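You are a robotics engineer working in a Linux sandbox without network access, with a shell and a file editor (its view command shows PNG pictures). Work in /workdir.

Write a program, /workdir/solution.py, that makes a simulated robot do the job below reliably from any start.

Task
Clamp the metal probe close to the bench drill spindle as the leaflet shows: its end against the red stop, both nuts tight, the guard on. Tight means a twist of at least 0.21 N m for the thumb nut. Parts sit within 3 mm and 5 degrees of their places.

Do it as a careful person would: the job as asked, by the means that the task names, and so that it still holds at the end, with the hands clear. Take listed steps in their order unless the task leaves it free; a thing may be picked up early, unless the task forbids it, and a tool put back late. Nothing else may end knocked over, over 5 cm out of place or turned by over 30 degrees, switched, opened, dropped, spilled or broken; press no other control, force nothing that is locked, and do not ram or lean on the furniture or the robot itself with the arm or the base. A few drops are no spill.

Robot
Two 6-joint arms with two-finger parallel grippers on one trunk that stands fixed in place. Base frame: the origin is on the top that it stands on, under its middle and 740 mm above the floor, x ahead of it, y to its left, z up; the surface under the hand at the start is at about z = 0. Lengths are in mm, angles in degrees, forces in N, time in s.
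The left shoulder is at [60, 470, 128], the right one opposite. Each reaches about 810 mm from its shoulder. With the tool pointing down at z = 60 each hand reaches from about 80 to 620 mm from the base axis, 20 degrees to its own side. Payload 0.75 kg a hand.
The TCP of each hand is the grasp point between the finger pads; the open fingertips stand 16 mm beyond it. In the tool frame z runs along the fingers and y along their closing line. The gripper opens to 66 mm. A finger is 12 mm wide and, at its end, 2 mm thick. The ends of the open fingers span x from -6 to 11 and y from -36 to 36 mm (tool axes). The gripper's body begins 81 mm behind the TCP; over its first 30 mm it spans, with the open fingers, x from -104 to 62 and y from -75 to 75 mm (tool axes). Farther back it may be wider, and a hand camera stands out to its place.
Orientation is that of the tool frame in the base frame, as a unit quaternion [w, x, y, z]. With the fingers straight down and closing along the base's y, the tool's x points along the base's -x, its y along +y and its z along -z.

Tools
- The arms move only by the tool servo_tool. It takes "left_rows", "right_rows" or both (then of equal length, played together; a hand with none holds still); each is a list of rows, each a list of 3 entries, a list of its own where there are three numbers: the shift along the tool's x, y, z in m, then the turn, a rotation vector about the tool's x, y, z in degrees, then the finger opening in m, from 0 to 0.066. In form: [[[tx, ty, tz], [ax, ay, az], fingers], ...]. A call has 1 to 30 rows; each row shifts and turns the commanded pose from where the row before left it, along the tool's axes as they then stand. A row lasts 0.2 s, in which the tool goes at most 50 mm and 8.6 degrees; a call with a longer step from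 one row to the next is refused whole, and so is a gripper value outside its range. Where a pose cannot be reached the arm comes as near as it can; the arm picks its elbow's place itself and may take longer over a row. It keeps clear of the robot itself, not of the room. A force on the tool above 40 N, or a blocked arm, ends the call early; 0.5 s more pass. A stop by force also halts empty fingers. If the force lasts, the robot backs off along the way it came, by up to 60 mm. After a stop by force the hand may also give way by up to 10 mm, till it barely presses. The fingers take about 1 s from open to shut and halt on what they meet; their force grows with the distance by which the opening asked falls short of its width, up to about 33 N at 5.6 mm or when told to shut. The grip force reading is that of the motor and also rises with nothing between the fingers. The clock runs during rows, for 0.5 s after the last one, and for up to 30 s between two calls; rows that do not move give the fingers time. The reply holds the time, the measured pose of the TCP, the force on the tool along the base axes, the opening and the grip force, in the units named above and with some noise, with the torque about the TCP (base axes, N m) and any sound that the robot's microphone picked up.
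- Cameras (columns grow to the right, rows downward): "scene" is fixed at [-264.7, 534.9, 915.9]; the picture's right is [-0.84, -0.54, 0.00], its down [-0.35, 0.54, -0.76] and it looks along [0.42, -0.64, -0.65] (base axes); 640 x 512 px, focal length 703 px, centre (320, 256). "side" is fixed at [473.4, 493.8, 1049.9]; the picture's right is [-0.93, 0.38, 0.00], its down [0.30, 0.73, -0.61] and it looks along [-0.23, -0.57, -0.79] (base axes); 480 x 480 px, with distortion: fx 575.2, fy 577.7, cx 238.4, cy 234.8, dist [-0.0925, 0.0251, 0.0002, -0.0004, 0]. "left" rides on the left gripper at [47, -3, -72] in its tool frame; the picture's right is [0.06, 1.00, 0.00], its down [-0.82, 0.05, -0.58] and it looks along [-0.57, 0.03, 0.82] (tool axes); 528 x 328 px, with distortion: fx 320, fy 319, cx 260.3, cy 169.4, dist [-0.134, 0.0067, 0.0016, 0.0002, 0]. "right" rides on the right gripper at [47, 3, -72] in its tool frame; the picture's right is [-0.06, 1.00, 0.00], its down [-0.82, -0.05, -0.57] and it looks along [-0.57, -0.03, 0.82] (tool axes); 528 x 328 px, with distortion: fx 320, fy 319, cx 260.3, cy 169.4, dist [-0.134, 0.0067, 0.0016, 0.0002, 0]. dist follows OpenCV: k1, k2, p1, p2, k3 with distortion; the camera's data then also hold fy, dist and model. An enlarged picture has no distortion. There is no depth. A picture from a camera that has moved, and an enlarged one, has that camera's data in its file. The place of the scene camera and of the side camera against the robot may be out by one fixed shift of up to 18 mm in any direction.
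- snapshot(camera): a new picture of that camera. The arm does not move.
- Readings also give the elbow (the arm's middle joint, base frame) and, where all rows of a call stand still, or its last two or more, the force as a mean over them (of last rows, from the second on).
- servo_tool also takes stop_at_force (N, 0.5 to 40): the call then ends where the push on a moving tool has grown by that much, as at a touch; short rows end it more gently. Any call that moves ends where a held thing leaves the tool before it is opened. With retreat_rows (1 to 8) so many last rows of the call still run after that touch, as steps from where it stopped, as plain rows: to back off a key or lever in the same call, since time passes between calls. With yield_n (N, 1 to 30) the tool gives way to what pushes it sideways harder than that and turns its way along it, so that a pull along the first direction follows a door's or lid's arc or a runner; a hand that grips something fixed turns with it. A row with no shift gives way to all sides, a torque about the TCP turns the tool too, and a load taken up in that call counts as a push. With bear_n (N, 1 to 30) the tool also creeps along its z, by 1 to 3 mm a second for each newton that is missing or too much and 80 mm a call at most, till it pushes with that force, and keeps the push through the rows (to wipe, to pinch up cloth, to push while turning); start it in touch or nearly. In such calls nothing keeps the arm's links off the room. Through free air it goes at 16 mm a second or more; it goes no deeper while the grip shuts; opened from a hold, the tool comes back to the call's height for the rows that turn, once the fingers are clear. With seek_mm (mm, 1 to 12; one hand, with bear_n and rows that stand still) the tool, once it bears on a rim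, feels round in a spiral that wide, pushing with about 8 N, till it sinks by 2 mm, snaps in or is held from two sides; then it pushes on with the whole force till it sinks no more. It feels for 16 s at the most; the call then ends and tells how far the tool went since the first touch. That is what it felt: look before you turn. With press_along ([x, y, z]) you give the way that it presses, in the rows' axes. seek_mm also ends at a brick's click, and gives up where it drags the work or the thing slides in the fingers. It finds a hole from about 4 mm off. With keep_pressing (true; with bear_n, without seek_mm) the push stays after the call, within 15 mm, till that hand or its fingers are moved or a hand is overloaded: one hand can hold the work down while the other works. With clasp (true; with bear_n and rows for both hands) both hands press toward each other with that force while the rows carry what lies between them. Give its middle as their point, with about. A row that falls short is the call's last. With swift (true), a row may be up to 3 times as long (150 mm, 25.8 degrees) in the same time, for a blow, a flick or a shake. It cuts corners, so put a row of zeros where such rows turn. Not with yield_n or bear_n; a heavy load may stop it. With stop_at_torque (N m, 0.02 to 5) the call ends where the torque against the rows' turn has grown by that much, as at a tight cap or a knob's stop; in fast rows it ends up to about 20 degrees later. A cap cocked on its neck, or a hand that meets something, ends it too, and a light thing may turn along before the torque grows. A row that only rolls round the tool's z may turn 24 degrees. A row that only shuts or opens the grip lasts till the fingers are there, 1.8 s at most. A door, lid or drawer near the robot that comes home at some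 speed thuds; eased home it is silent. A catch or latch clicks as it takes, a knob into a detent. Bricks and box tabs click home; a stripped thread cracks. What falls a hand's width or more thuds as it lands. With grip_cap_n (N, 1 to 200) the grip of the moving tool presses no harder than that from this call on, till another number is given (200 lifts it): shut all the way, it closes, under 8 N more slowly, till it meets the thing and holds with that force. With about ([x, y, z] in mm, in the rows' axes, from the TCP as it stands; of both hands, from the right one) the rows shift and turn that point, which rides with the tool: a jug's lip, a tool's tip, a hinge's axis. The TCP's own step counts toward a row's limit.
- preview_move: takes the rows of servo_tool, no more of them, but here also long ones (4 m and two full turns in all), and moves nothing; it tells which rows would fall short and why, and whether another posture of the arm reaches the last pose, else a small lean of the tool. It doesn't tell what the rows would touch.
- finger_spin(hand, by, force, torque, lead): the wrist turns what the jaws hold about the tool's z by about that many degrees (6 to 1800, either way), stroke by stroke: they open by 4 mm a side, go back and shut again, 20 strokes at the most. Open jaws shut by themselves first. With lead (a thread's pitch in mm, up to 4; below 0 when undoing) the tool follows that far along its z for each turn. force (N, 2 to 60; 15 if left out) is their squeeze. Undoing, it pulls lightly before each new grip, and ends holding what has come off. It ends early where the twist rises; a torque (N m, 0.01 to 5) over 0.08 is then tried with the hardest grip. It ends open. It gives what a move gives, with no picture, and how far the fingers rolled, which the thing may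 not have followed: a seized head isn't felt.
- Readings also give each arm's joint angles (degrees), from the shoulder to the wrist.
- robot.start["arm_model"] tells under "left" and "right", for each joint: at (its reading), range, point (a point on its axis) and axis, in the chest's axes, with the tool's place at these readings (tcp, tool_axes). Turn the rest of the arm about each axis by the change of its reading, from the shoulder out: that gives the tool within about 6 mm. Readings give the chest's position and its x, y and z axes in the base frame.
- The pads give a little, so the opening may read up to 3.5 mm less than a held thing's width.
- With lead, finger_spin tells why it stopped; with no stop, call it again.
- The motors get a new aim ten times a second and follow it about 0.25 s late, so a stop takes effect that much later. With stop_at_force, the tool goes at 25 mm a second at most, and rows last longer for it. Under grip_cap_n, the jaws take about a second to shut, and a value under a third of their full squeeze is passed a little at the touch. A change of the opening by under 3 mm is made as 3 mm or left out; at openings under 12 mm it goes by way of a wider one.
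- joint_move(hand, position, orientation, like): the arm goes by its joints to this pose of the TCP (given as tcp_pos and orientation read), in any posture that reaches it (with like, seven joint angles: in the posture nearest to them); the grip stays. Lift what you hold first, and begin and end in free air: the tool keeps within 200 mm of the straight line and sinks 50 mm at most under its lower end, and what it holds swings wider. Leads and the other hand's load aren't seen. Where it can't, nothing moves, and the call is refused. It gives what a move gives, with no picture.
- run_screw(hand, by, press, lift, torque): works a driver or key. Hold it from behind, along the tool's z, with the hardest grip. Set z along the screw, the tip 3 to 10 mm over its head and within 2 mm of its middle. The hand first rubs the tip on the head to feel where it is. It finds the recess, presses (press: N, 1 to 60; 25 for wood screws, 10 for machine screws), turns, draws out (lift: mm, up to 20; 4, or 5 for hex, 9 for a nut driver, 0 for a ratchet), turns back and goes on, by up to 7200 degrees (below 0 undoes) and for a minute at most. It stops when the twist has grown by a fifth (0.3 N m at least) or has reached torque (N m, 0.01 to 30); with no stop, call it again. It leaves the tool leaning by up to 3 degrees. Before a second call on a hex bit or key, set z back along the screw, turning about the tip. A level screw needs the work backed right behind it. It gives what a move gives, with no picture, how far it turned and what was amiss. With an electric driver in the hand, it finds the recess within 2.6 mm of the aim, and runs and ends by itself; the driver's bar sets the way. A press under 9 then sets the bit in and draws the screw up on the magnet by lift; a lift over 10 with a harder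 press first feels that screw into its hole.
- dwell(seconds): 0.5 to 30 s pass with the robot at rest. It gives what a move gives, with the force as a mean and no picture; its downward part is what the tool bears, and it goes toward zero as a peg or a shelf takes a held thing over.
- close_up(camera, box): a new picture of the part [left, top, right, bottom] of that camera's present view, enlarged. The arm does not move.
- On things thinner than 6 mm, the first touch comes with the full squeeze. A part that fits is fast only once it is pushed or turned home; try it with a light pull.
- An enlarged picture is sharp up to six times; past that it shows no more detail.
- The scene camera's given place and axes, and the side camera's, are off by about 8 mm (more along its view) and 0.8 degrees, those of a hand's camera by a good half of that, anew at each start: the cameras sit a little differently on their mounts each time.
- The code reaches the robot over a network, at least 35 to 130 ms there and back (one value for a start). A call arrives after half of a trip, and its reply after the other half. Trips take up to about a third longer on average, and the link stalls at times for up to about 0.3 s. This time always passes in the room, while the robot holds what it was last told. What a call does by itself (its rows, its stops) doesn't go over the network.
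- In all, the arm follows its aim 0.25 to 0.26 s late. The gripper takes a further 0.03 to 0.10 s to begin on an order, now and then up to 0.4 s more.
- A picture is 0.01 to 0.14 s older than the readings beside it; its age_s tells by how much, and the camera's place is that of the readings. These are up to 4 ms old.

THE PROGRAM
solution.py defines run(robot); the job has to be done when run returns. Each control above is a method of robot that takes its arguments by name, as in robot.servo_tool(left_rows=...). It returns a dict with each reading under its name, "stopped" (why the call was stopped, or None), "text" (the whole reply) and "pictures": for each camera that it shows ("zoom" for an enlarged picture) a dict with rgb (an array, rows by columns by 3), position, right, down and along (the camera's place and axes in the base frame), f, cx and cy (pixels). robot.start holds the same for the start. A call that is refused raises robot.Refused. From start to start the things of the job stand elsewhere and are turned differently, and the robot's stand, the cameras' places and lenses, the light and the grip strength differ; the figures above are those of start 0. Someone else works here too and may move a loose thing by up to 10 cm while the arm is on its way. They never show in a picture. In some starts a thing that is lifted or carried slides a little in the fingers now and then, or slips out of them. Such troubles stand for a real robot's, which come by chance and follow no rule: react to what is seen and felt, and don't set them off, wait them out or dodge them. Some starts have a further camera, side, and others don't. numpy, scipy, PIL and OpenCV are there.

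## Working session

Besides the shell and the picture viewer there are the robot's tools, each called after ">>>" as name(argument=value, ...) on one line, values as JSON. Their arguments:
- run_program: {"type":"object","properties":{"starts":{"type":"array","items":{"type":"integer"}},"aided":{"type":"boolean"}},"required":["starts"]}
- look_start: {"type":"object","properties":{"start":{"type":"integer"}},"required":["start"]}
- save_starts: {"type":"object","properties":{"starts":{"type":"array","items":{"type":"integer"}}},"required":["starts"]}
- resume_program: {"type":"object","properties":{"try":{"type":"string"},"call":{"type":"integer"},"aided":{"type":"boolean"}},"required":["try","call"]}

Start 0 reads:
clock: 0.0
left_tcp_pos: [300.4, 470.6, 324.8]
left_orientation: [-0.006, 0.001, 1.0, 0.0]
left_ft_force: [-0.3, 0.8, 0.2]
left_wrist_torque: [-0.01, -0.02, 0.0]
left_gripper_width: 66.0
left_finger_force: 0.1
left_joint angles: [-0.1, -19.1, 0.0, 90.9, 0.0, 108.9, -0.3]
left_elbow: [18.0, 469.9, 431.0]
right_tcp_pos: [271.2, -414.2, 321.2]
right_orientation: [-0.004, 0.001, 1.0, -0.001]
right_ft_force: [0.4, 0.3, 1.0]
right_wrist_torque: [0.03, 0.03, 0.02]
right_gripper_width: 66.0
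right_finger_force: 0.0
right_joint angles: [14.7, -23.4, 0.0, 95.2, 0.0, 108.8, 14.8]
right_elbow: [-1.8, -486.0, 426.9]
chest position: [-0.1, 0.1, 128.0]
chest axes: [[1.0, 0.0004, 0.0], [-0.0004, 1.0, 0.0], [0.0, 0.0, 1.0]]
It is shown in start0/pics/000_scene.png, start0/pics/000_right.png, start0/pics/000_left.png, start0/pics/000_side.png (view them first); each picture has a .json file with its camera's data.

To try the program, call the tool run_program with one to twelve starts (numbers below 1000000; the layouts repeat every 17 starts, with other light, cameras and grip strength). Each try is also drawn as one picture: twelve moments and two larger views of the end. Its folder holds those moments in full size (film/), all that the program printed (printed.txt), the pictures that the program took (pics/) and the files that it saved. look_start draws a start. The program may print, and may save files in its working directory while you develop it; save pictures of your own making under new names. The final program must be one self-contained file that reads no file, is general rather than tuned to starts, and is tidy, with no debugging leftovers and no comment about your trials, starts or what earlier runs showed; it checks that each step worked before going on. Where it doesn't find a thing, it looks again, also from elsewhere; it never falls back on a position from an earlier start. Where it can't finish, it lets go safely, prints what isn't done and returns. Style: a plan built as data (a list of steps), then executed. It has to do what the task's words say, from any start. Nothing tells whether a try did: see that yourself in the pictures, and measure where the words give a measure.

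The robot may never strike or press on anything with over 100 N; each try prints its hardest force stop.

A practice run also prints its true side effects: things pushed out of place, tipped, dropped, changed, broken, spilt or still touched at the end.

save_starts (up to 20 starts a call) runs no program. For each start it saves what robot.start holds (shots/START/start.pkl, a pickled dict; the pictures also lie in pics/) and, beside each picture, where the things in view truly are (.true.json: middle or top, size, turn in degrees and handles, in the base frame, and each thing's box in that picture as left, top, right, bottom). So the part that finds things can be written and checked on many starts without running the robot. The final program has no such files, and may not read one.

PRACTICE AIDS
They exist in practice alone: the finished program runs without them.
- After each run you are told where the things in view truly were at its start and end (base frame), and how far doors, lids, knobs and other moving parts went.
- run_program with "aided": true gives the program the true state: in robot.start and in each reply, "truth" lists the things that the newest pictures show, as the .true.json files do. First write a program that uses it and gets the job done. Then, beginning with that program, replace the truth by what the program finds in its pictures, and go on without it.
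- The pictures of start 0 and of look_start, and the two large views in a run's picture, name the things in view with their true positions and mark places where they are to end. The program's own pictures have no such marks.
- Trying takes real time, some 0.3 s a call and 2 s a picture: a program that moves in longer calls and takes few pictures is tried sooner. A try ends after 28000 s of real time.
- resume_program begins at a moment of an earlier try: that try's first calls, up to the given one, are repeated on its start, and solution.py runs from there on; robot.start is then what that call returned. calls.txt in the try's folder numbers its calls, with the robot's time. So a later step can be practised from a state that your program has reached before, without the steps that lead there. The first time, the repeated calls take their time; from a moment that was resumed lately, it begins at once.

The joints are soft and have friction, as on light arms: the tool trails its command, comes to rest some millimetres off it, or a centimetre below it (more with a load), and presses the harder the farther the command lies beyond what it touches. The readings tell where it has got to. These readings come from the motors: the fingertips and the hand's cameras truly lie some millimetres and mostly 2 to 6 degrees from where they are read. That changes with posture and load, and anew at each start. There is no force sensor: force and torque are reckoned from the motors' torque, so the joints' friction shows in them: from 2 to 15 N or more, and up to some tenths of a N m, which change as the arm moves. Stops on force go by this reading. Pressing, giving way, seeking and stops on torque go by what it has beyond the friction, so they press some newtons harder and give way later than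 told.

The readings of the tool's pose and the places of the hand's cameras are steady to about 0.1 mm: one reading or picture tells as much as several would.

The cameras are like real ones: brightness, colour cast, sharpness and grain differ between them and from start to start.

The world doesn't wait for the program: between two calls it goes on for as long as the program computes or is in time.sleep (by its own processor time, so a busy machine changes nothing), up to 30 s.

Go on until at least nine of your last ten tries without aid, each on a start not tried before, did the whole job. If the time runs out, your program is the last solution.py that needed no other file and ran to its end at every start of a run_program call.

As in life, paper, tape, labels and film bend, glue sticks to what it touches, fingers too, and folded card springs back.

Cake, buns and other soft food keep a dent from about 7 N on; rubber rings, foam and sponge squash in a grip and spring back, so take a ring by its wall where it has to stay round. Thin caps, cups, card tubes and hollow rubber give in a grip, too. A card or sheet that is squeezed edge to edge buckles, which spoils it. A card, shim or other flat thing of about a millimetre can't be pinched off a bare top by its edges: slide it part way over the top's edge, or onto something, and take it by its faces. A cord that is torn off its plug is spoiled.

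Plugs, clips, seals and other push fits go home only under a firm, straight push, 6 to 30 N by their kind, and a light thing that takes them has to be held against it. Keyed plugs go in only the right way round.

```bash
cd /workdir; ls -laR . | head -50; cat start0/pics/*.json; nproc; free -g; python3 -V
```

```text
.:
total 16
drwxr-xr-x  4 agent agent 4096 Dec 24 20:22 .
drwxr-xr-x 22 root  root  4096 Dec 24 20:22 ..
drwxr-xr-x  2 agent agent 4096 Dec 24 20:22 pics
drwxr-xr-x  3 agent agent 4096 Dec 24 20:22 start0

./pics:
total 8
drwxr-xr-x 2 agent agent 4096 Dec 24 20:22 .
drwxr-xr-x 4 agent agent 4096 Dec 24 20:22 ..

./start0:
total 12
drwxr-xr-x 3 agent agent 4096 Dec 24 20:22 .
drwxr-xr-x 4 agent agent 4096 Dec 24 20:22 ..
drwxr-xr-x 2 agent agent 4096 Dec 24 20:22 pics

./start0/pics:
total 1308
drwxr-xr-x 2 agent agent   4096 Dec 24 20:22 .
drwxr-xr-x 3 agent agent   4096 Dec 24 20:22 ..
-rw-r--r-- 1 agent agent    272 Jan  1  1970 000_left.json
-rw-r--r-- 1 agent agent 268466 Jan  1  1970 000_left.png
-rw-r--r-- 1 agent agent    275 Jan  1  1970 000_right.json
-rw-r--r-- 1 agent agent 202108 Jan  1  1970 000_right.png
-rw-r--r-- 1 agent agent    196 Jan  1  1970 000_scene.json
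-rw-r--r-- 1 agent agent 478184 Jan  1  1970 000_scene.png
-rw-r--r-- 1 agent agent    273 Jan  1  1970 000_side.json
-rw-r--r-- 1 agent agent 359656 Jan  1  1970 000_side.png
{"position": [254.0, 466.9, 397.1], "right": [-0.0584, 0.9983, -0.0012], "down": [0.8233, 0.0489, 0.5656], "along": [0.5647, 0.032, -0.8247], "f": 320.0, "cx": 260.3, "cy": 169.4, "fy": 319.0, "dist": [-0.134, 0.0067, 0.0016, 0.0002, 0], "model": "radial", "age_s": 0.037}{"position": [224.4, -411.5, 393.1], "right": [0.0603, 0.9982, -0.0037], "down": [0.8217, -0.0476, 0.5678], "along": [0.5666, -0.0374, -0.8232], "f": 320.0, "cx": 260.3, "cy": 169.4, "fy": 319.0, "dist": [-0.134, 0.0067, 0.0016, 0.0002, 0], "model": "radial", "age_s": 0.048}{"position": [-264.7, 534.9, 915.9], "right": [-0.8388, -0.5444, 0.0], "down": [-0.3523, 0.5427, -0.7625], "along": [0.4151, -0.6396, -0.647], "f": 703.4, "cx": 320.0, "cy": 256.0, "age_s": 0.094}{"position": [473.4, 493.8, 1049.9], "right": [-0.9268, 0.3755, 0.0], "down": [0.2969, 0.7327, -0.6124], "along": [-0.23, -0.5676, -0.7906], "f": 575.2, "cx": 238.4, "cy": 234.8, "fy": 577.7, "dist": [-0.0925, 0.0251, 0.0002, -0.0004, 0], "model": "radial", "age_s": 0.055}2
               total        used        free      shared  buff/cache   available
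Mem:               3           0           3           0           0           3
Swap:              0           0           0
Python 3.13.15
```

View /workdir/start0/pics/000_scene.png

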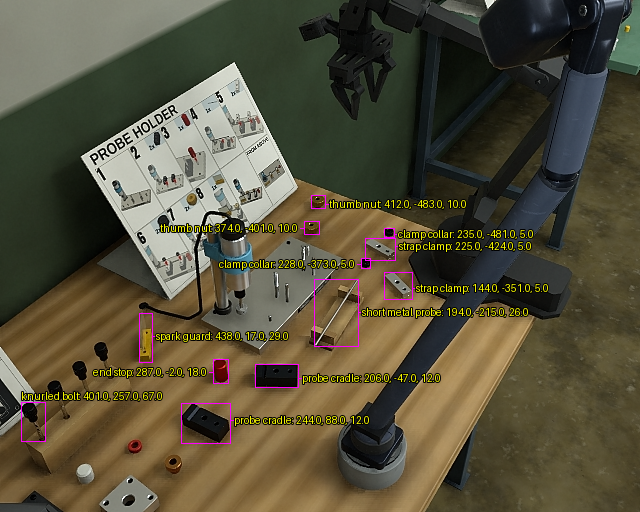

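View /workdir/start0/pics/000_right.png

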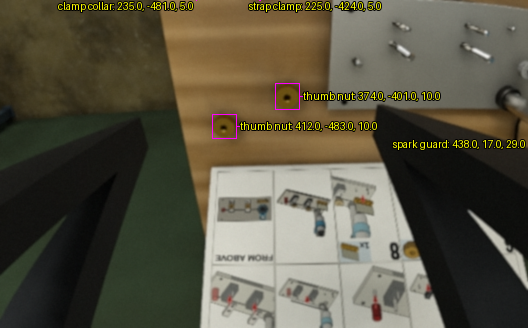

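View /workdir/start0/pics/000_left.png

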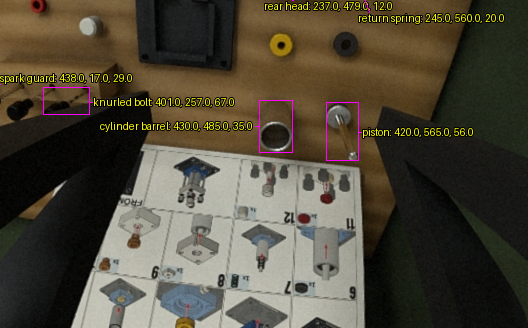

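View /workdir/start0/pics/000_side.png

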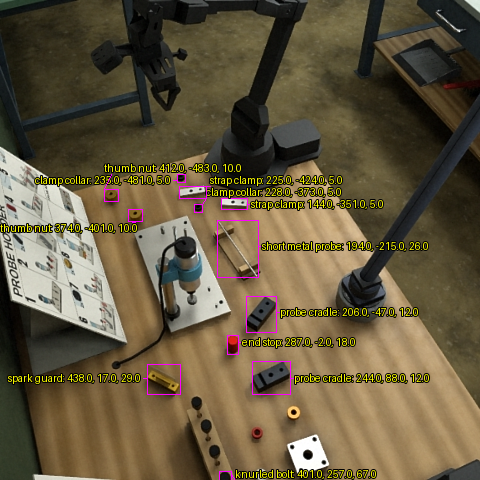

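>>> save_starts(starts=[0,1,2,3,4,5,6,7,8,9,10,11,12,13,14,15,16])

```text
shots/0: start.pkl, pics/000_scene.true.json, pics/000_right.true.json, pics/000_left.true.json, pics/000_side.true.json
shots/1: start.pkl, pics/000_scene.true.json, pics/000_right.true.json, pics/000_left.true.json, pics/000_side.true.json
shots/2: start.pkl, pics/000_scene.true.json, pics/000_right.true.json, pics/000_left.true.json, pics/000_side.true.json
shots/3: start.pkl, pics/000_scene.true.json, pics/000_right.true.json, pics/000_left.true.json, pics/000_side.true.json
shots/4: start.pkl, pics/000_scene.true.json, pics/000_right.true.json, pics/000_left.true.json, pics/000_side.true.json
shots/5: start.pkl, pics/000_scene.true.json, pics/000_right.true.json, pics/000_left.true.json, pics/000_side.true.json
shots/6: start.pkl, pics/000_scene.true.json, pics/000_right.true.json, pics/000_left.true.json, pics/000_side.true.json
shots/7: start.pkl, pics/000_scene.true.json, pics/000_right.true.json, pics/000_left.true.json, pics/000_side.true.json
shots/8: start.pkl, pics/000_scene.true.json, pics/000_right.true.json, pics/000_left.true.json, pics/000_side.true.json
shots/9: start.pkl, pics/000_scene.true.json, pics/000_right.true.json, pics/000_left.true.json, pics/000_side.true.json
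shots/10: start.pkl, pics/000_scene.true.json, pics/000_right.true.json, pics/000_left.true.json, pics/000_side.true.json
shots/11: start.pkl, pics/000_scene.true.json, pics/000_right.true.json, pics/000_left.true.json, pics/000_side.true.json
shots/12: start.pkl, pics/000_scene.true.json, pics/000_right.true.json, pics/000_left.true.json, pics/000_side.true.json
shots/13: start.pkl, pics/000_scene.true.json, pics/000_right.true.json, pics/000_left.true.json, pics/000_side.true.json
shots/14: start.pkl, pics/000_scene.true.json, pics/000_right.true.json, pics/000_left.true.json, pics/000_side.true.json
shots/15: start.pkl, pics/000_scene.true.json, pics/000_right.true.json, pics/000_left.true.json, pics/000_side.true.json
shots/16: start.pkl, pics/000_scene.true.json, pics/000_right.true.json, pics/000_left.true.json, pics/000_side.true.json
```

```bash
cd /workdir; cat > solution.py <<'E'
import numpy as np, pickle
from PIL import Image
def run(robot):
    s = robot.start
    print({k:(v if k!='pictures' else list(v)) for k,v in s.items()})
    print([a for a in dir(robot) if not a.startswith('_')])
    i=0
    for cam,box in [('scene',[70,55,310,305]),('scene',[80,130,180,230]),('scene',[140,100,240,200]),('scene',[190,70,290,170]),('scene',[120,200,220,300]),('scene',[170,160,270,260]),('scene',[210,130,310,230]),('scene',[195,200,375,370]),('right',[200,160,420,328]),('right',[320,0,528,130])]:
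        r = robot.close_up(camera=cam, box=box)
        p = r['pictures']['zoom']
        print(p['rgb'].shape, {k:v for k,v in p.items() if k!='rgb'})
        print(r['text'])
        Image.fromarray(p['rgb']).save(f'z{i}.png'); i+=1
E
```

```text
(no output)
```

>>> run_program(starts=[0], aided=true)

```text
start 0: the program ran to its end; ended at 2 s after 10 calls; force stops 0; side effects: none; picture: runs/002_start0/film.png
truly, at the start (base frame, mm): probe cradle middle [244.0, 88.0, 12.0], turned -85.0 degrees; strap clamp middle [144.0, -351.0, 5.0], turned -117.0 degrees; clamp collar middle [228.0, -373.0, 5.0], turned 74.0 degrees; probe cradle middle [206.0, -47.0, 12.0], turned -58.0 degrees; strap clamp middle [225.0, -424.0, 5.0], turned -101.0 degrees; clamp collar middle [235.0, -481.0, 5.0], turned 109.0 degrees; end stop middle [287.0, -2.0, 18.0], turned 83.0 degrees; spark guard middle [438.0, 17.0, 29.0], turned -50.0 degrees; short metal probe middle [194.0, -215.0, 26.0], turned -83.0 degrees; thumb nut middle [374.0, -401.0, 10.0], turned 70.0 degrees; thumb nut middle [412.0, -483.0, 10.0], turned 56.0 degrees; cylinder barrel middle [430.0, 485.0, 35.0], turned -90.0 degrees; rear head middle [237.0, 479.0, 12.0], turned -85.0 degrees; return spring middle [245.0, 560.0, 20.0], turned -90.0 degrees; knurled bolt middle [401.0, 257.0, 67.0], turned 90.0 degrees; piston middle [420.0, 565.0, 56.0], turned -90.0 degrees
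truly, at the end (base frame, mm): probe cradle middle [244.0, 88.0, 12.0], turned -85.0 degrees; strap clamp middle [144.0, -351.0, 5.0], turned -117.0 degrees; clamp collar middle [228.0, -373.0, 5.0], turned 74.0 degrees; probe cradle middle [206.0, -47.0, 12.0], turned -58.0 degrees; strap clamp middle [225.0, -424.0, 5.0], turned -101.0 degrees; clamp collar middle [235.0, -481.0, 5.0], turned 109.0 degrees; end stop middle [287.0, -2.0, 18.0], turned 83.0 degrees; spark guard middle [438.0, 17.0, 29.0], turned -50.0 degrees; short metal probe middle [194.0, -215.0, 26.0], turned -83.0 degrees; thumb nut middle [374.0, -401.0, 10.0], turned 70.0 degrees; thumb nut middle [412.0, -483.0, 10.0], turned 56.0 degrees; cylinder barrel middle [430.0, 485.0, 35.0], turned -90.0 degrees; rear head middle [237.0, 479.0, 12.0], turned -85.0 degrees; return spring middle [245.0, 560.0, 20.0], turned -90.0 degrees; knurled bolt middle [401.0, 257.0, 67.0], turned 90.0 degrees; piston middle [420.0, 565.0, 56.0], turned -90.0 degrees
long': array([ 0.4151, -0.6396, -0.647 ]), 'f': 3601.2, 'cx': 1292.8, 'cy': 645.1, 'age_s': 0.11}
5.12 times; it has an f, cx and cy of its own
(512, 640, 3) {'position': array([-264.7,  534.9,  915.9]), 'right': array([-0.8388, -0.5444,  0.    ]), 'down': array([-0.3523,  0.5427, -0.7625]), 'along': array([ 0.4151, -0.6396, -0.647 ]), 'f': 3601.2, 'cx': 985.6, 'cy': 798.7, 'age_s': 0.103}
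5.12 times; it has an f, cx and cy of its own
(512, 640, 3) {'position': array([-264.7,  534.9,  915.9]), 'right': array([-0.8388, -0.5444,  0.    ]), 'down': array([-0.3523,  0.5427, -0.7625]), 'along': array([ 0.4151, -0.6396, -0.647 ]), 'f': 3601.2, 'cx': 729.6, 'cy': 952.3, 'age_s': 0.087}
5.12 times; it has an f, cx and cy of its own
(512, 640, 3) {'position': array([-264.7,  534.9,  915.9]), 'right': array([-0.8388, -0.5444,  0.    ]), 'down': array([-0.3523,  0.5427, -0.7625]), 'along': array([ 0.4151, -0.6396, -0.647 ]), 'f': 3601.2, 'cx': 1088.0, 'cy': 286.7, 'age_s': 0.09}
5.12 times; it has an f, cx and cy of its own
(512, 640, 3) {'position': array([-264.7,  534.9,  915.9]), 'right': array([-0.8388, -0.5444,  0.    ]), 'down': array([-0.3523,  0.5427, -0.7625]), 'along': array([ 0.4151, -0.6396, -0.647 ]), 'f': 3601.2, 'cx': 832.0, 'cy': 491.5, 'age_s': 0.11}
5.12 times; it has an f, cx and cy of its own
(512, 640, 3) {'position': array([-264.7,  534.9,  915.9]), 'right': array([-0.8388, -0.5444,  0.    ]), 'down': array([-0.3523,  0.5427, -0.7625]), 'along': array([ 0.4151, -0.6396, -0.647 ]), 'f': 3601.2, 'cx': 627.2, 'cy': 645.1, 'age_s': 0.073}
5.12 times; it has an f, cx and cy of its own
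(512, 640, 3) {'position': array([-264.7,  534.9,  915.9]), 'right': array([-0.8388, -0.5444,  0.    ]), 'down': array([-0.3523,  0.5427, -0.7625]), 'along': array([ 0.4151, -0.6396, -0.647 ]), 'f': 2118.3, 'cx': 425.4, 'cy': 168.7, 'age_s': 0.092}
3.01 times; it has an f, cx and cy of its own
(328, 528, 3) {'position': array([ 224.2, -411.5,  393.1]), 'right': array([ 0.0606,  0.9981, -0.0031]), 'down': array([ 0.8219, -0.0482,  0.5675]), 'along': array([ 0.5663, -0.037 , -0.8234]), 'f': 579.8, 'cx': 164.7, 'cy': 17.9, 'age_s': 0.02}
1.81 times; it has an f, cx and cy of its own
(328, 528, 3) {'position': array([ 224.2, -411.5,  393.1]), 'right': array([ 0.0607,  0.9981, -0.0031]), 'down': array([ 0.8219, -0.0482,  0.5675]), 'along': array([ 0.5663, -0.037 , -0.8234]), 'f': 618.6, 'cx': -112.0, 'cy': 405.2, 'age_s': 0.046}
1.93 times; it has an f, cx and cy of its own
```

```bash
cd /workdir; ls -R runs | head -60; head -c 7000 runs/002_start0/printed.txt; cat shots/0/pics/000_scene.true.json
```

```text
runs:
002_start0

runs/002_start0:
calls.txt
film
film.png
pics
printed.txt
solution.py
z0.png
z1.png
z2.png
z3.png
z4.png
z5.png
z6.png
z7.png
z8.png
z9.png

runs/002_start0/film:
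00_0s.png
01_0s.png
02_0s.png
03_0s.png
04_0s.png
05_0s.png
06_2s.png
07_2s.png
08_2s.png
09_2s.png
10_2s.png
11_2s.png

runs/002_start0/pics:
000_left.json
000_left.png
000_right.json
000_right.png
000_scene.json
000_scene.png
000_side.json
000_side.png
001_zoom.json
001_zoom.png
002_zoom.json
002_zoom.png
003_zoom.json
003_zoom.png
004_zoom.json
004_zoom.png
005_zoom.json
005_zoom.png
006_zoom.json
006_zoom.png
007_zoom.json
007_zoom.png
008_zoom.json
008_zoom.png
{'stopped': None, 'text': 'clock: 0.0\nleft_tcp_pos: [300.4, 470.6, 324.8]\nleft_orientation: [-0.006, 0.001, 1.0, 0.0]\nleft_ft_force: [-0.3, 0.8, 0.2]\nleft_wrist_torque: [-0.01, -0.02, 0.0]\nleft_gripper_width: 66.0\nleft_finger_force: 0.1\nleft_joint angles: [-0.1, -19.1, 0.0, 90.9, 0.0, 108.9, -0.3]\nleft_elbow: [18.0, 469.9, 431.0]\nright_tcp_pos: [271.2, -414.2, 321.2]\nright_orientation: [-0.004, 0.001, 1.0, -0.001]\nright_ft_force: [0.4, 0.3, 1.0]\nright_wrist_torque: [0.03, 0.03, 0.02]\nright_gripper_width: 66.0\nright_finger_force: 0.0\nright_joint angles: [14.7, -23.4, 0.0, 95.2, 0.0, 108.8, 14.8]\nright_elbow: [-1.8, -486.0, 426.9]\nchest position: [-0.1, 0.1, 128.0]\nchest axes: [[1.0, 0.0004, 0.0], [-0.0004, 1.0, 0.0], [0.0, 0.0, 1.0]]', 'clock': 0.0, 'left_tcp_pos': [300.4, 470.6, 324.8], 'left_orientation': [-0.006, 0.001, 1.0, 0.0], 'left_ft_force': [-0.3, 0.8, 0.2], 'left_wrist_torque': [-0.01, -0.02, 0.0], 'left_gripper_width': 66.0, 'left_finger_force': 0.1, 'left_joint angles': [-0.1, -19.1, 0.0, 90.9, 0.0, 108.9, -0.3], 'left_elbow': [18.0, 469.9, 431.0], 'right_tcp_pos': [271.2, -414.2, 321.2], 'right_orientation': [-0.004, 0.001, 1.0, -0.001], 'right_ft_force': [0.4, 0.3, 1.0], 'right_wrist_torque': [0.03, 0.03, 0.02], 'right_gripper_width': 66.0, 'right_finger_force': 0.0, 'right_joint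 angles': [14.7, -23.4, 0.0, 95.2, 0.0, 108.8, 14.8], 'right_elbow': [-1.8, -486.0, 426.9], 'chest position': [-0.1, 0.1, 128.0], 'chest axes': [[1.0, 0.0004, 0.0], [-0.0004, 1.0, 0.0], [0.0, 0.0, 1.0]], 'truth': [{'name': 'probe cradle', 'centre': [244.0, 88.0, 12.0], 'size': [28.0, 68.0, 24.0], 'yaw': -85.0, 'tilt': 0, 'foot_top_z': [0.0, 24.0]}, {'name': 'strap clamp', 'centre': [144.0, -351.0, 5.0], 'size': [20.0, 61.0, 12.0], 'yaw': -117.0, 'tilt': 2, 'foot_top_z': [-1.0, 12.0]}, {'name': 'clamp collar', 'centre': [228.0, -373.0, 5.0], 'size': [19.0, 19.0, 9.0], 'yaw': 74.0, 'tilt': 0, 'foot_top_z': [0.0, 9.0]}, {'name': 'probe cradle', 'centre': [206.0, -47.0, 12.0], 'size': [28.0, 68.0, 24.0], 'yaw': -58.0, 'tilt': 0, 'foot_top_z': [0.0, 24.0]}, {'name': 'strap clamp', 'centre': [225.0, -424.0, 5.0], 'size': [20.0, 61.0, 12.0], 'yaw': -101.0, 'tilt': 2, 'foot_top_z': [-1.0, 12.0]}, {'name': 'clamp collar', 'centre': [235.0, -481.0, 5.0], 'size': [19.0, 19.0, 9.0], 'yaw': 109.0, 'tilt': 0, 'foot_top_z': [0.0, 9.0]}, {'name': 'end stop', 'centre': [287.0, -2.0, 18.0], 'size': [22.0, 22.0, 36.0], 'yaw': 83.0, 'tilt': 0, 'foot_top_z': [0.0, 36.0]}, {'name': 'spark guard', 'centre': [438.0, 17.0, 29.0], 'size': [62.0, 16.0, 58.0], 'yaw': -50.0, 'tilt': 0, 'foot_top_z': [0.0, 58.0]}, {'name': 'short metal probe', 'centre': [194.0, -215.0, 26.0], 'size': [180.0, 4.0, 4.0], 'yaw': -83.0, 'tilt': 0, 'foot_top_z': [24.0, 28.0]}, {'name': 'thumb nut', 'centre': [374.0, -401.0, 10.0], 'size': [30.0, 30.0, 19.0], 'yaw': 70.0, 'tilt': 0, 'foot_top_z': [0.0, 19.0]}, {'name': 'thumb nut', 'centre': [412.0, -483.0, 10.0], 'size': [30.0, 30.0, 19.0], 'yaw': 56.0, 'tilt': 0, 'foot_top_z': [0.0, 19.0]}, {'name': 'cylinder barrel', 'centre': [430.0, 485.0, 35.0], 'size': [38.0, 38.0,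 70.0], 'yaw': -90.0, 'tilt': 0, 'foot_top_z': [0.0, 70.0]}, {'name': 'rear head', 'centre': [237.0, 479.0, 12.0], 'size': [58.0, 73.0, 24.0], 'yaw': -85.0, 'tilt': 0, 'foot_top_z': [0.0, 24.0]}, {'name': 'return spring', 'centre': [245.0, 560.0, 20.0], 'size': [22.0, 21.0, 40.0], 'yaw': -90.0, 'tilt': 0, 'foot_top_z': [0.0, 40.0]}, {'name': 'knurled bolt', 'centre': [401.0, 257.0, 67.0], 'size': [18.0, 18.0, 122.0], 'yaw': 90.0, 'tilt': 1, 'foot_top_z': [6.0, 128.0]}, {'name': 'piston', 'centre': [420.0, 565.0, 56.0], 'size': [31.0, 31.0, 112.0], 'yaw': -90.0, 'tilt': 0, 'foot_top_z': [0.0, 112.0]}], 'pictures': ['scene', 'right', 'left', 'side'], 'arm_model': {'left': {'at': [-0.12, -19.11, 0.0, 90.92, 0.02, 108.92, -0.28], 'range': [[-175.0, 175.0], [-104.0, 70.0], [0.0, 0.0], [2.0, 178.0], [-175.0, 175.0], [-105.0, 126.0], [-175.0, 175.0]], 'point': [[60.0, 470.0, -48.0], [60.0, 470.0, 0.0], [60.0, 470.0, 0.0], [18.1, 469.9, 303.0], [208.1, 470.3, 365.4], [303.1, 470.5, 396.6], [301.7, 470.5, 291.9]], 'axis': [[0.0, 0.0, -1.0], [-0.0022, 1.0, 0.0], [0.0, 0.0, 0.0], [-0.0022, 1.0, 0.0], [-0.95, -0.002, -0.3121], [-0.0021, 1.0, -0.0003], [0.0128, 0.0003, 0.9999]], 'slides': [False, False, False, False, False, False, False], 'tcp': [300.6, 470.5, 196.9], 'tool_axes': [[-0.9999, 0.002, 0.012], [0.002, 1.0, -0.0003], [-0.012, -0.0003, -0.9999]]}, 'right': {'at': [14.73, -23.42, 0.0, 95.17, 0.04, 108.84, 14.77], 'range': [[-175.0, 175.0], [-104.0, 70.0], [0.0, 0.0], [2.0, 178.0], [-175.0, 175.0], [-105.0, 126.0], [-175.0, 175.0]], 'point': [[60.0, -470.0, -48.0], [60.0, -470.0, 0.0], [60.0, -470.0, 0.0], [-2.5, -486.4, 299.0], [181.2, -438.1, 361.6], [273.1, -414.0, 392.9], [272.0, -414.2, 288.2]], 'axis': [[0.0, 0.0, 1.0], [-0.2542, 0.9672, 0.0], [0.0, 0.0, 0.0], [-0.2542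, 0.9672, 0.0], [0.9185, 0.2414, 0.3132], [-0.2544, 0.9671, 0.0007], [-0.0101, -0.002, -0.9999]], 'slides': [False, False, False, False, False, False, False], 'tcp': [271.1, -414.4, 193.2], 'tool_axes': [[-1.0, 0.0014, 0.0093], [0.0013, 1.0, -0.002], [-0.0093, -0.002, -1.0]]}}}
['Refused', 'start']
(512, 640, 3) {'position': array([-264.7,  534.9,  915.9]), 'right': array([-0.8388, -0.5444,  0.    ]), 'down': array([-0.3523,  0.5427, -0.7625]), 'along': array([ 0.4151, -0.6396, -0.647 ]), 'f': 1440.5, 'cx': 586.2, 'cy': 411.6, 'age_s': 0.087}
2.05 times; it has an f, cx and cy of its own
(512, 640, 3) {'position': array([-264.7,  534.9,  915.9]), 'right': array([-0.8388, -0.5444,  0.    ]), 'down': array([-0.3523,  0.5427, -0.7625]), 'along': array([ 0.4151, -0.6396, -0.647 ]), 'f': 3601.2, 'cx': 1292.8, 'cy': 645.1, 'age_s': 0.11}
5.12 times; it has an f, cx and cy of its own
(512, 640, 3) {'position': array([-264.7,  534.9,  915.9]), 'right': array([-0.8388, -0.5444,  0.    ]), 'down': array([-0.3523,  0.5427, -0.7625]), 'along': array([ 0.4151, -0.6396, -0.647 ]), 'f': 3601.2, 'cx': 985.6, 'cy': 798.7, 'age_s': 0.103}
5.12 times; it has an f, cx and cy of its own
(512, 640, 3) {'position': array([-264.7,  534.9,  915.9]), 'right': array([-0.8388, -0.5444,  0.    ]), 'down': array([-0.3523,  0.5427, -0.7625]), 'along': array([ 0.4151, -0.6396, -0.647 ]), 'f': 3601.2, 'cx': 729.6, 'cy': 952.3, 'age_s': 0.087}
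5.12 times; it has an f, cx and cy of its own
(512, 640, 3) {'position': array([-264.7,  534.9,  915.9]), 'right': array([-0.8388, -0.5444,  0.    ]), 'down': array([-0.3523,  0.5427, -0.7625]), 'along': array([ 0.4151, -0.6396, -0.647 ]), 'f': 3601.2, 'cx': 1088.0, 'cy': 286.7, 'age_s': 0.09}
5.12 times; it has an f, cx and cy of its own
(512, 640, 3) {'position': array([-264.7,  534.9,  915.9]), 'right': array([-0.8388, -0.5444,  0.    ]), 'down': array([-0.3523,  0.5427, -0.7625]), 'along': array([ 0.4151, -0.6396, -0.647 ]), 'f': 3601.2, 'cx': 832.0, 'cy': 491.5, 'age_s': 0.11}
5.12 times; it has an f, cx and cy of its ow{"time_s": 0.0, "things": [{"name": "probe cradle", "centre": [244.0, 88.0, 12.0], "size": [28.0, 68.0, 24.0], "yaw": -85.0, "tilt": 0, "foot_top_z": [0.0, 24.0], "box": [181, 403, 230, 443]}, {"name": "strap clamp", "centre": [144.0, -351.0, 5.0], "size": [20.0, 61.0, 12.0], "yaw": -117.0, "tilt": 2, "foot_top_z": [-1.0, 12.0], "box": [384, 272, 412, 299]}, {"name": "clamp collar", "centre": [228.0, -373.0, 5.0], "size": [19.0, 19.0, 9.0], "yaw": 74.0, "tilt": 0, "foot_top_z": [0.0, 9.0], "box": [361, 258, 370, 268]}, {"name": "probe cradle", "centre": [206.0, -47.0, 12.0], "size": [28.0, 68.0, 24.0], "yaw": -58.0, "tilt": 0, "foot_top_z": [0.0, 24.0], "box": [255, 364, 298, 387]}, {"name": "strap clamp", "centre": [225.0, -424.0, 5.0], "size": [20.0, 61.0, 12.0], "yaw": -101.0, "tilt": 2, "foot_top_z": [-1.0, 12.0], "box": [365, 238, 395, 260]}, {"name": "clamp collar", "centre": [235.0, -481.0, 5.0], "size": [19.0, 19.0, 9.0], "yaw": 109.0, "tilt": 0, "foot_top_z": [0.0, 9.0], "box": [384, 228, 394, 237]}, {"name": "end stop", "centre": [287.0, -2.0, 18.0], "size": [22.0, 22.0, 36.0], "yaw": 83.0, "tilt": 0, "foot_top_z": [0.0, 36.0], "box": [213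, 359, 228, 383]}, {"name": "spark guard", "centre": [438.0, 17.0, 29.0], "size": [62.0, 16.0, 58.0], "yaw": -50.0, "tilt": 0, "foot_top_z": [0.0, 58.0], "box": [139, 313, 152, 362]}, {"name": "short metal probe", "centre": [194.0, -215.0, 26.0], "size": [180.0, 4.0, 4.0], "yaw": -83.0, "tilt": 0, "foot_top_z": [24.0, 28.0], "box": [314, 279, 358, 346]}, {"name": "thumb nut", "centre": [374.0, -401.0, 10.0], "size": [30.0, 30.0, 19.0], "yaw": 70.0, "tilt": 0, "foot_top_z": [0.0, 19.0], "box": [304, 221, 319, 234]}, {"name": "thumb nut", "centre": [412.0, -483.0, 10.0], "size": [30.0, 30.0, 19.0], "yaw": 56.0, "tilt": 0, "foot_top_z": [0.0, 19.0], "box": [311, 195, 325, 208]}, {"name": "cylinder barrel", "centre": [430.0, 485.0, 35.0], "size": [38.0, 38.0, 70.0], "yaw": -90.0, "tilt": 0, "foot_top_z": [0.0, 70.0]}, {"name": "rear head", "centre": [237.0, 479.0, 12.0], "size": [58.0, 73.0, 24.0], "yaw": -85.0, "tilt": 0, "foot_top_z": [0.0, 24.0]}, {"name": "return spring", "centre": [245.0, 560.0, 20.0], "size": [22.0, 21.0, 40.0], "yaw": -90.0, "tilt": 0, "foot_top_z": [0.0, 40.0]}, {"name": "knurled bolt", "centre": [401.0, 257.0, 67.0], "size": [18.0, 18.0, 122.0], "yaw": 90.0, "tilt": 1, "foot_top_z": [6.0, 128.0], "box": [21, 402, 45, 441]}, {"name": "piston", "centre": [420.0, 565.0, 56.0], "size": [31.0, 31.0, 112.0], "yaw": -90.0, "tilt": 0, "foot_top_z": [0.0, 112.0]}]}
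```

View /workdir/runs/002_start0/z0.png

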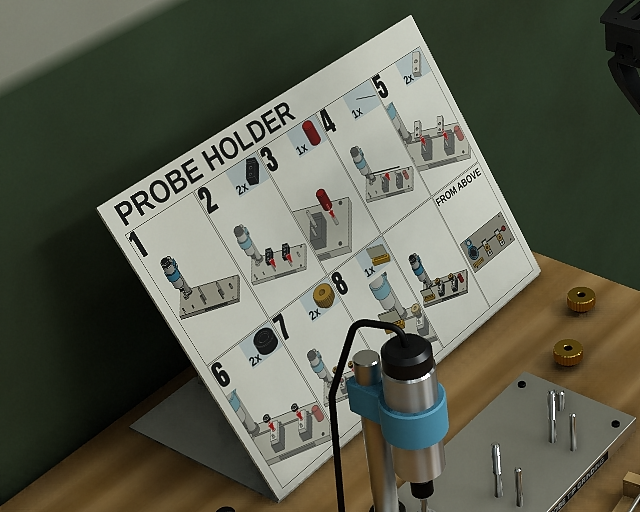

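View /workdir/runs/002_start0/z7.png

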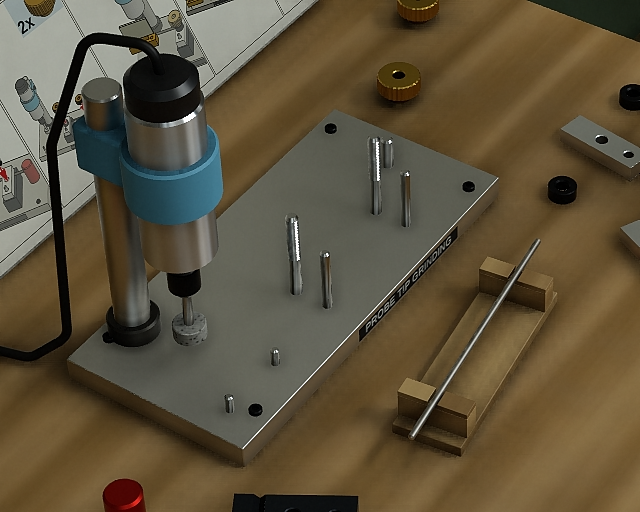

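View /workdir/runs/002_start0/film.png

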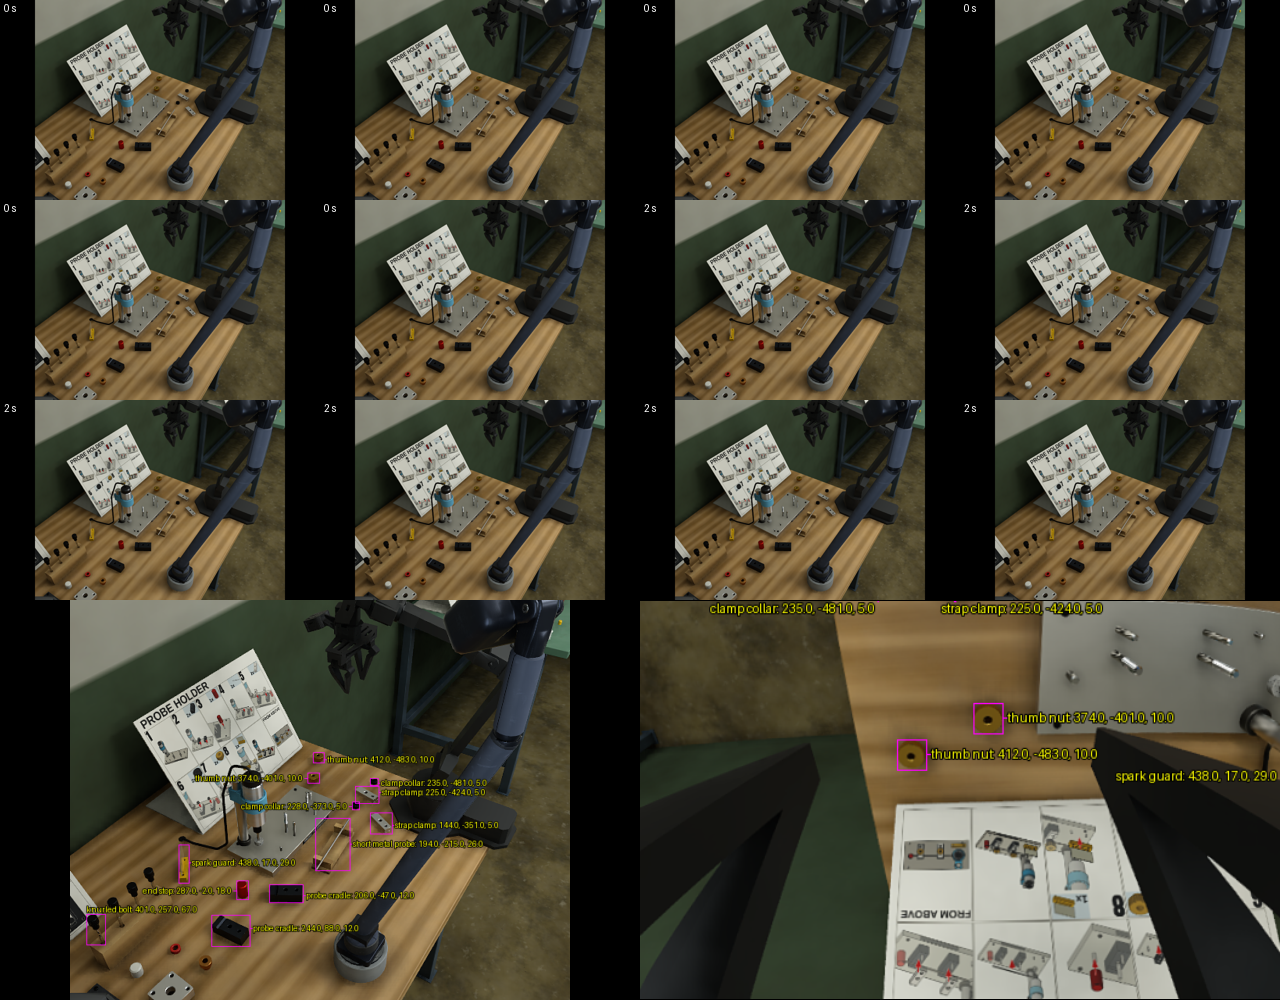

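```bash
cd /workdir; cat > ov.py <<'E'
import pickle, json, numpy as np
from PIL import Image
ims=[]
for s in range(17):
    d=pickle.load(open(f'shots/{s}/start.pkl','rb'))
    ims.append(d['pictures']['scene']['rgb'])
    t=json.load(open(f'shots/{s}/pics/000_scene.true.json'))['things']
    print(s, list(d['pictures']), d['left_tcp_pos'], d['right_tcp_pos'], d['pictures']['scene']['position'], d['pictures']['scene']['f'], d['chest position'], d['arm_model']['right']['point'][1])
    print('   ', '; '.join(f"{x['name'].split()[-1]} {x['centre'][0]:.0f},{x['centre'][1]:.0f},{x['centre'][2]:.0f} y{x['yaw']:.0f}" for x in t[:11]))
    print('      ', [x['name'] for x in t[11:]], [x['size'] for x in t[:11] if x['name'].endswith('probe')])
for k in range(3):
    sub=ims[k*6:k*6+6]
    while len(sub)<6: sub.append(np.zeros_like(ims[0]))
    Image.fromarray(np.vstack([np.hstack(sub[:3]),np.hstack(sub[3:])])).save(f'pics/ov{k}.png')
E
python3 ov.py
```

```text
0 ['scene', 'right', 'left', 'side'] [300.4, 470.6, 324.8] [271.2, -414.2, 321.2] [-264.7  534.9  915.9] 703.4 [-0.1, 0.1, 128.0] [60.0, -470.0, 0.0]
    cradle 244,88,12 y-85; clamp 144,-351,5 y-117; collar 228,-373,5 y74; cradle 206,-47,12 y-58; clamp 225,-424,5 y-101; collar 235,-481,5 y109; stop 287,-2,18 y83; guard 438,17,29 y-50; probe 194,-215,26 y-83; nut 374,-401,10 y70; nut 412,-483,10 y56
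       ['cylinder barrel', 'rear head', 'return spring', 'knurled bolt', 'piston'] [[180.0, 4.0, 4.0]]
1 ['scene', 'right', 'left', 'side'] [300.4, 470.6, 324.8] [285.4, -305.9, 319.9] [565.7 477.2 979.9] 703.4 [-0.1, 0.1, 128.1] [60.0, -470.0, 0.0]
    cradle 269,36,12 y-94; clamp 156,-315,5 y-95; collar 285,-383,5 y84; cradle 232,-56,12 y-75; clamp 215,-398,5 y-66; collar 365,-481,5 y105; stop 307,-28,18 y114; guard 391,5,29 y-96; probe 198,-195,26 y-85; nut 361,-409,10 y81; nut 286,-503,10 y66
       ['cylinder barrel', 'rear head', 'knurled bolt', 'piston', 'leaflet'] [[180.0, 4.0, 4.0]]
2 ['scene', 'right', 'left', 'side'] [300.7, 469.9, 324.7] [269.4, -320.6, 320.7] [-361.5  505.1  842.6] 703.4 [-0.0, 0.1, 128.0] [60.0, -470.0, 0.0]
    cradle 280,83,12 y-122; clamp 128,-333,5 y-65; collar 292,-389,5 y78; cradle 112,-170,12 y-110; clamp 231,-380,5 y-113; collar 205,-459,5 y69; stop 413,-29,18 y73; guard 305,-7,29 y-125; probe 206,-243,26 y-84; nut 352,-404,10 y100; nut 351,-488,10 y72
       ['cylinder barrel', 'rear head', 'return spring', 'small probe rest', 'knurled bolt'] [[180.0, 4.0, 4.0]]
3 ['scene', 'right', 'left', 'side'] [301.0, 470.0, 350.3] [287.9, -303.9, 355.0] [ 321.8 -829.2  767.1] 455.8 [0.1, 0.1, 128.0] [60.0, -470.0, 0.0]
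    cradle 256,76,12 y-74; clamp 173,-366,5 y-63; collar 179,-288,5 y52; cradle 162,-23,12 y-81; clamp 285,-494,5 y-72; collar 298,-398,5 y109; stop 280,-33,18 y119; guard 411,4,29 y-102; probe 196,-185,26 y-77; nut 414,-388,10 y66; nut 355,-463,10 y103
       ['cylinder barrel', 'rear head', 'knurled bolt', 'return spring', 'piston'] [[180.0, 4.0, 4.0]]
4 ['scene', 'right', 'left', 'side'] [300.7, 470.4, 324.5] [368.4, -437.3, 320.1] [ 476.8  495.4 1056. ] 703.4 [-0.1, -0.1, 127.9] [60.0, -470.0, 0.0]
    cradle 111,-9,12 y-68; clamp 224,-387,5 y-105; collar 203,-338,5 y90; cradle 104,-144,12 y-61; clamp 117,-338,5 y-59; collar 298,-452,5 y57; stop 270,-12,18 y59; guard 445,-9,29 y-79; probe 206,-239,26 y-91; nut 430,-385,10 y83; nut 377,-431,10 y89
       ['cylinder barrel', 'rear head', 'return spring', 'knurled bolt', 'piston'] [[180.0, 4.0, 4.0]]
5 ['scene', 'right', 'left', 'side'] [300.7, 470.4, 324.7] [362.1, -427.1, 320.2] [-280.8  550.   844. ] 703.4 [0.1, -0.2, 128.0] [60.0, -470.0, 0.0]
    cradle 198,51,12 y-126; clamp 145,-371,5 y-83; collar 254,-393,5 y60; cradle 190,-71,12 y-107; clamp 193,-445,5 y-114; collar 262,-491,5 y69; stop 294,-26,18 y62; guard 415,8,29 y-84; probe 188,-204,26 y-85; nut 407,-406,10 y112; nut 343,-440,10 y114
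       ['cylinder barrel', 'rear head', 'return spring', 'knurled bolt', 'piston'] [[180.0, 4.0, 4.0]]
6 ['scene', 'right', 'left', 'side'] [300.4, 470.7, 324.4] [311.0, -384.8, 320.6] [ 159.2 -869.3  736. ] 534.8 [0.0, -0.0, 128.1] [60.0, -470.0, 0.0]
    cradle 203,56,12 y-105; clamp 94,-320,5 y-61; collar 284,-404,5 y127; cradle 86,-171,12 y-91; clamp 158,-378,5 y-90; collar 222,-358,5 y60; stop 309,24,18 y96; guard 391,13,29 y-98; probe 205,-257,26 y-82; nut 378,-409,10 y77; nut 420,-474,10 y112
       ['cylinder barrel', 'rear head', 'return spring', 'knurled bolt', 'piston'] [[180.0, 4.0, 4.0]]
7 ['scene', 'right', 'left', 'side'] [300.4, 469.9, 325.2] [312.7, -450.9, 321.2] [-215.2  521.   943.8] 703.4 [0.0, -0.0, 127.8] [60.0, -470.0, 0.0]
    cradle 187,49,12 y-99; clamp 196,-352,5 y-119; collar 352,-407,5 y99; cradle 209,-56,12 y-122; clamp 97,-347,5 y-102; collar 198,-467,5 y119; stop 422,-27,18 y105; guard 293,18,29 y-119; probe 143,-214,26 y-54; nut 411,-413,10 y88; nut 304,-508,10 y101
       ['cylinder barrel', 'rear head', 'return spring', 'knurled bolt', 'piston'] [[180.0, 4.0, 4.0]]
8 ['scene', 'right', 'left', 'side'] [300.5, 470.3, 324.6] [315.6, -473.6, 320.7] [-122.   464.6 1049.2] 703.4 [0.0, 0.1, 128.1] [60.0, -470.0, 0.0]
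    cradle 279,65,12 y-79; clamp 203,-381,5 y-101; collar 229,-424,5 y90; cradle 212,10,12 y-100; clamp 337,-496,5 y-90; collar 280,-424,5 y54; stop 399,15,18 y93; guard 298,-2,29 y-92; probe 155,-198,26 y-81; nut 355,-394,10 y67; nut 436,-463,10 y92
       ['cylinder barrel', 'rear head', 'knurled bolt', 'piston', 'knurled bolt'] [[180.0, 4.0, 4.0]]
9 ['scene', 'right', 'left', 'side'] [300.7, 470.0, 325.1] [289.9, -301.9, 320.3] [-256.7  486.6  908.5] 703.4 [0.1, 0.0, 128.1] [60.0, -470.0, 0.0]
    cradle 316,92,12 y-93; clamp 187,-310,5 y-113; collar 230,-423,5 y111; cradle 117,-148,12 y-59; clamp 216,-492,5 y-110; collar 322,-436,5 y114; stop 215,-36,18 y101; guard 294,15,29 y-94; probe 207,-181,26 y-94; nut 404,-386,10 y82; nut 293,-496,10 y64
       ['cylinder barrel', 'rear head', 'return spring', 'knurled bolt', 'piston'] [[180.0, 4.0, 4.0]]
10 ['scene', 'right', 'left', 'side'] [300.7, 470.4, 324.7] [318.1, -358.3, 320.8] [  168.5 -1166.3   892.8] 703.4 [0.0, 0.0, 128.1] [60.0, -470.0, 0.0]
    cradle 279,23,12 y-98; clamp 144,-342,5 y-59; collar 423,-280,5 y83; cradle 194,-50,12 y-80; clamp 203,-451,5 y-52; collar 338,-457,5 y57; stop 315,-23,18 y91; guard 429,7,29 y-86; probe 176,-181,26 y-110; nut 365,-409,10 y115; nut 428,-387,10 y72
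       ['cylinder barrel', 'rear head', 'return spring', 'knurled bolt', 'piston'] [[180.0, 4.0, 4.0]]
11 ['scene', 'right', 'left', 'side'] [301.0, 470.0, 360.4] [277.0, -313.7, 364.7] [ 184.5  158.1 1230.7] 703.4 [-0.1, 0.0, 128.0] [60.0, -470.0, 0.0]
    cradle 263,63,12 y-49; clamp 200,-363,5 y-82; collar 221,-274,5 y81; cradle 141,-38,12 y-113; clamp 189,-445,5 y-94; collar 370,-395,5 y70; stop 257,-15,18 y96; guard 354,-5,29 y-75; probe 145,-230,26 y-100; nut 424,-351,10 y87; nut 411,-484,10 y112
       ['cylinder barrel', 'rear head', 'knurled bolt', 'return spring', 'piston'] [[180.0, 4.0, 4.0]]
12 ['scene', 'right', 'left', 'side'] [301.0, 470.4, 362.1] [289.0, -451.5, 366.9] [471.6 496.9 997.2] 703.4 [-0.2, -0.0, 128.1] [60.0, -470.0, 0.0]
    cradle 234,64,12 y-63; clamp 226,-388,5 y-88; collar 289,-397,5 y77; cradle 170,-96,12 y-89; clamp 239,-499,5 y-107; collar 276,-436,5 y72; stop 240,-50,18 y115; guard 352,9,29 y-49; probe 169,-271,26 y-122; nut 347,-403,10 y69; nut 336,-476,10 y109
       ['cylinder barrel', 'knurled bolt', 'rear head', 'piston', 'knurled bolt'] [[180.0, 4.0, 4.0]]
13 ['scene', 'right', 'left', 'side'] [300.5, 470.0, 324.7] [291.6, -300.7, 320.7] [-247.3  536.   954.7] 703.4 [0.1, 0.0, 127.9] [60.0, -470.0, 0.0]
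    cradle 232,31,12 y-90; clamp 195,-386,5 y-87; collar 345,-434,5 y65; cradle 192,-33,12 y-67; clamp 224,-499,5 y-104; collar 318,-497,5 y88; stop 407,-16,18 y57; guard 337,28,29 y-59; probe 148,-228,26 y-108; nut 401,-402,10 y117; nut 396,-497,10 y68
       ['cylinder barrel', 'rear head', 'return spring', 'knurled bolt', 'piston'] [[180.0, 4.0, 4.0]]
14 ['scene', 'right', 'left', 'side'] [300.5, 469.9, 325.2] [276.7, -377.6, 320.7] [-245.1  483.1  994.3] 703.4 [0.1, 0.0, 128.1] [60.0, -470.0, 0.0]
    cradle 128,-33,12 y-91; clamp 105,-338,5 y-93; collar 230,-346,5 y74; cradle 97,-138,12 y-88; clamp 210,-401,5 y-88; collar 210,-474,5 y77; stop 275,-11,18 y120; guard 361,17,29 y-75; probe 192,-241,26 y-81; nut 388,-384,10 y91; nut 353,-448,10 y82
       ['cylinder barrel', 'rear head', 'knurled bolt', 'piston', 'small probe rest'] [[180.0, 4.0, 4.0]]
15 ['scene', 'right', 'left', 'side'] [300.6, 470.1, 324.8] [295.9, -360.1, 320.4] [-263.1  439.5  983. ] 703.4 [0.0, 0.0, 127.9] [60.0, -470.0, 0.0]
    cradle 219,51,12 y-85; clamp 110,-329,5 y-88; collar 189,-355,5 y60; cradle 201,-68,12 y-118; clamp 213,-415,5 y-49; collar 288,-452,5 y122; stop 244,-4,18 y97; guard 332,15,29 y-82; probe 146,-201,26 y-62; nut 344,-400,10 y93; nut 325,-498,10 y78
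       ['cylinder barrel', 'rear head', 'return spring', 'knurled bolt', 'piston'] [[180.0, 4.0, 4.0]]
16 ['scene', 'right', 'left', 'side'] [300.3, 470.0, 325.2] [290.3, -301.3, 320.4] [-257.1  377.7 1016.3] 703.4 [0.0, 0.0, 127.9] [60.0, -470.0, 0.0]
    cradle 173,12,12 y-88; clamp 183,-400,5 y-100; collar 251,-405,5 y91; cradle 108,-121,12 y-102; clamp 203,-477,5 y-85; collar 311,-382,5 y93; stop 222,-88,18 y73; guard 326,-8,29 y-60; probe 193,-263,26 y-113; nut 354,-408,10 y83; nut 373,-465,10 y118
       ['cylinder barrel', 'rear head', 'return spring', 'knurled bolt', 'small probe rest'] [[180.0, 4.0, 4.0]]
```

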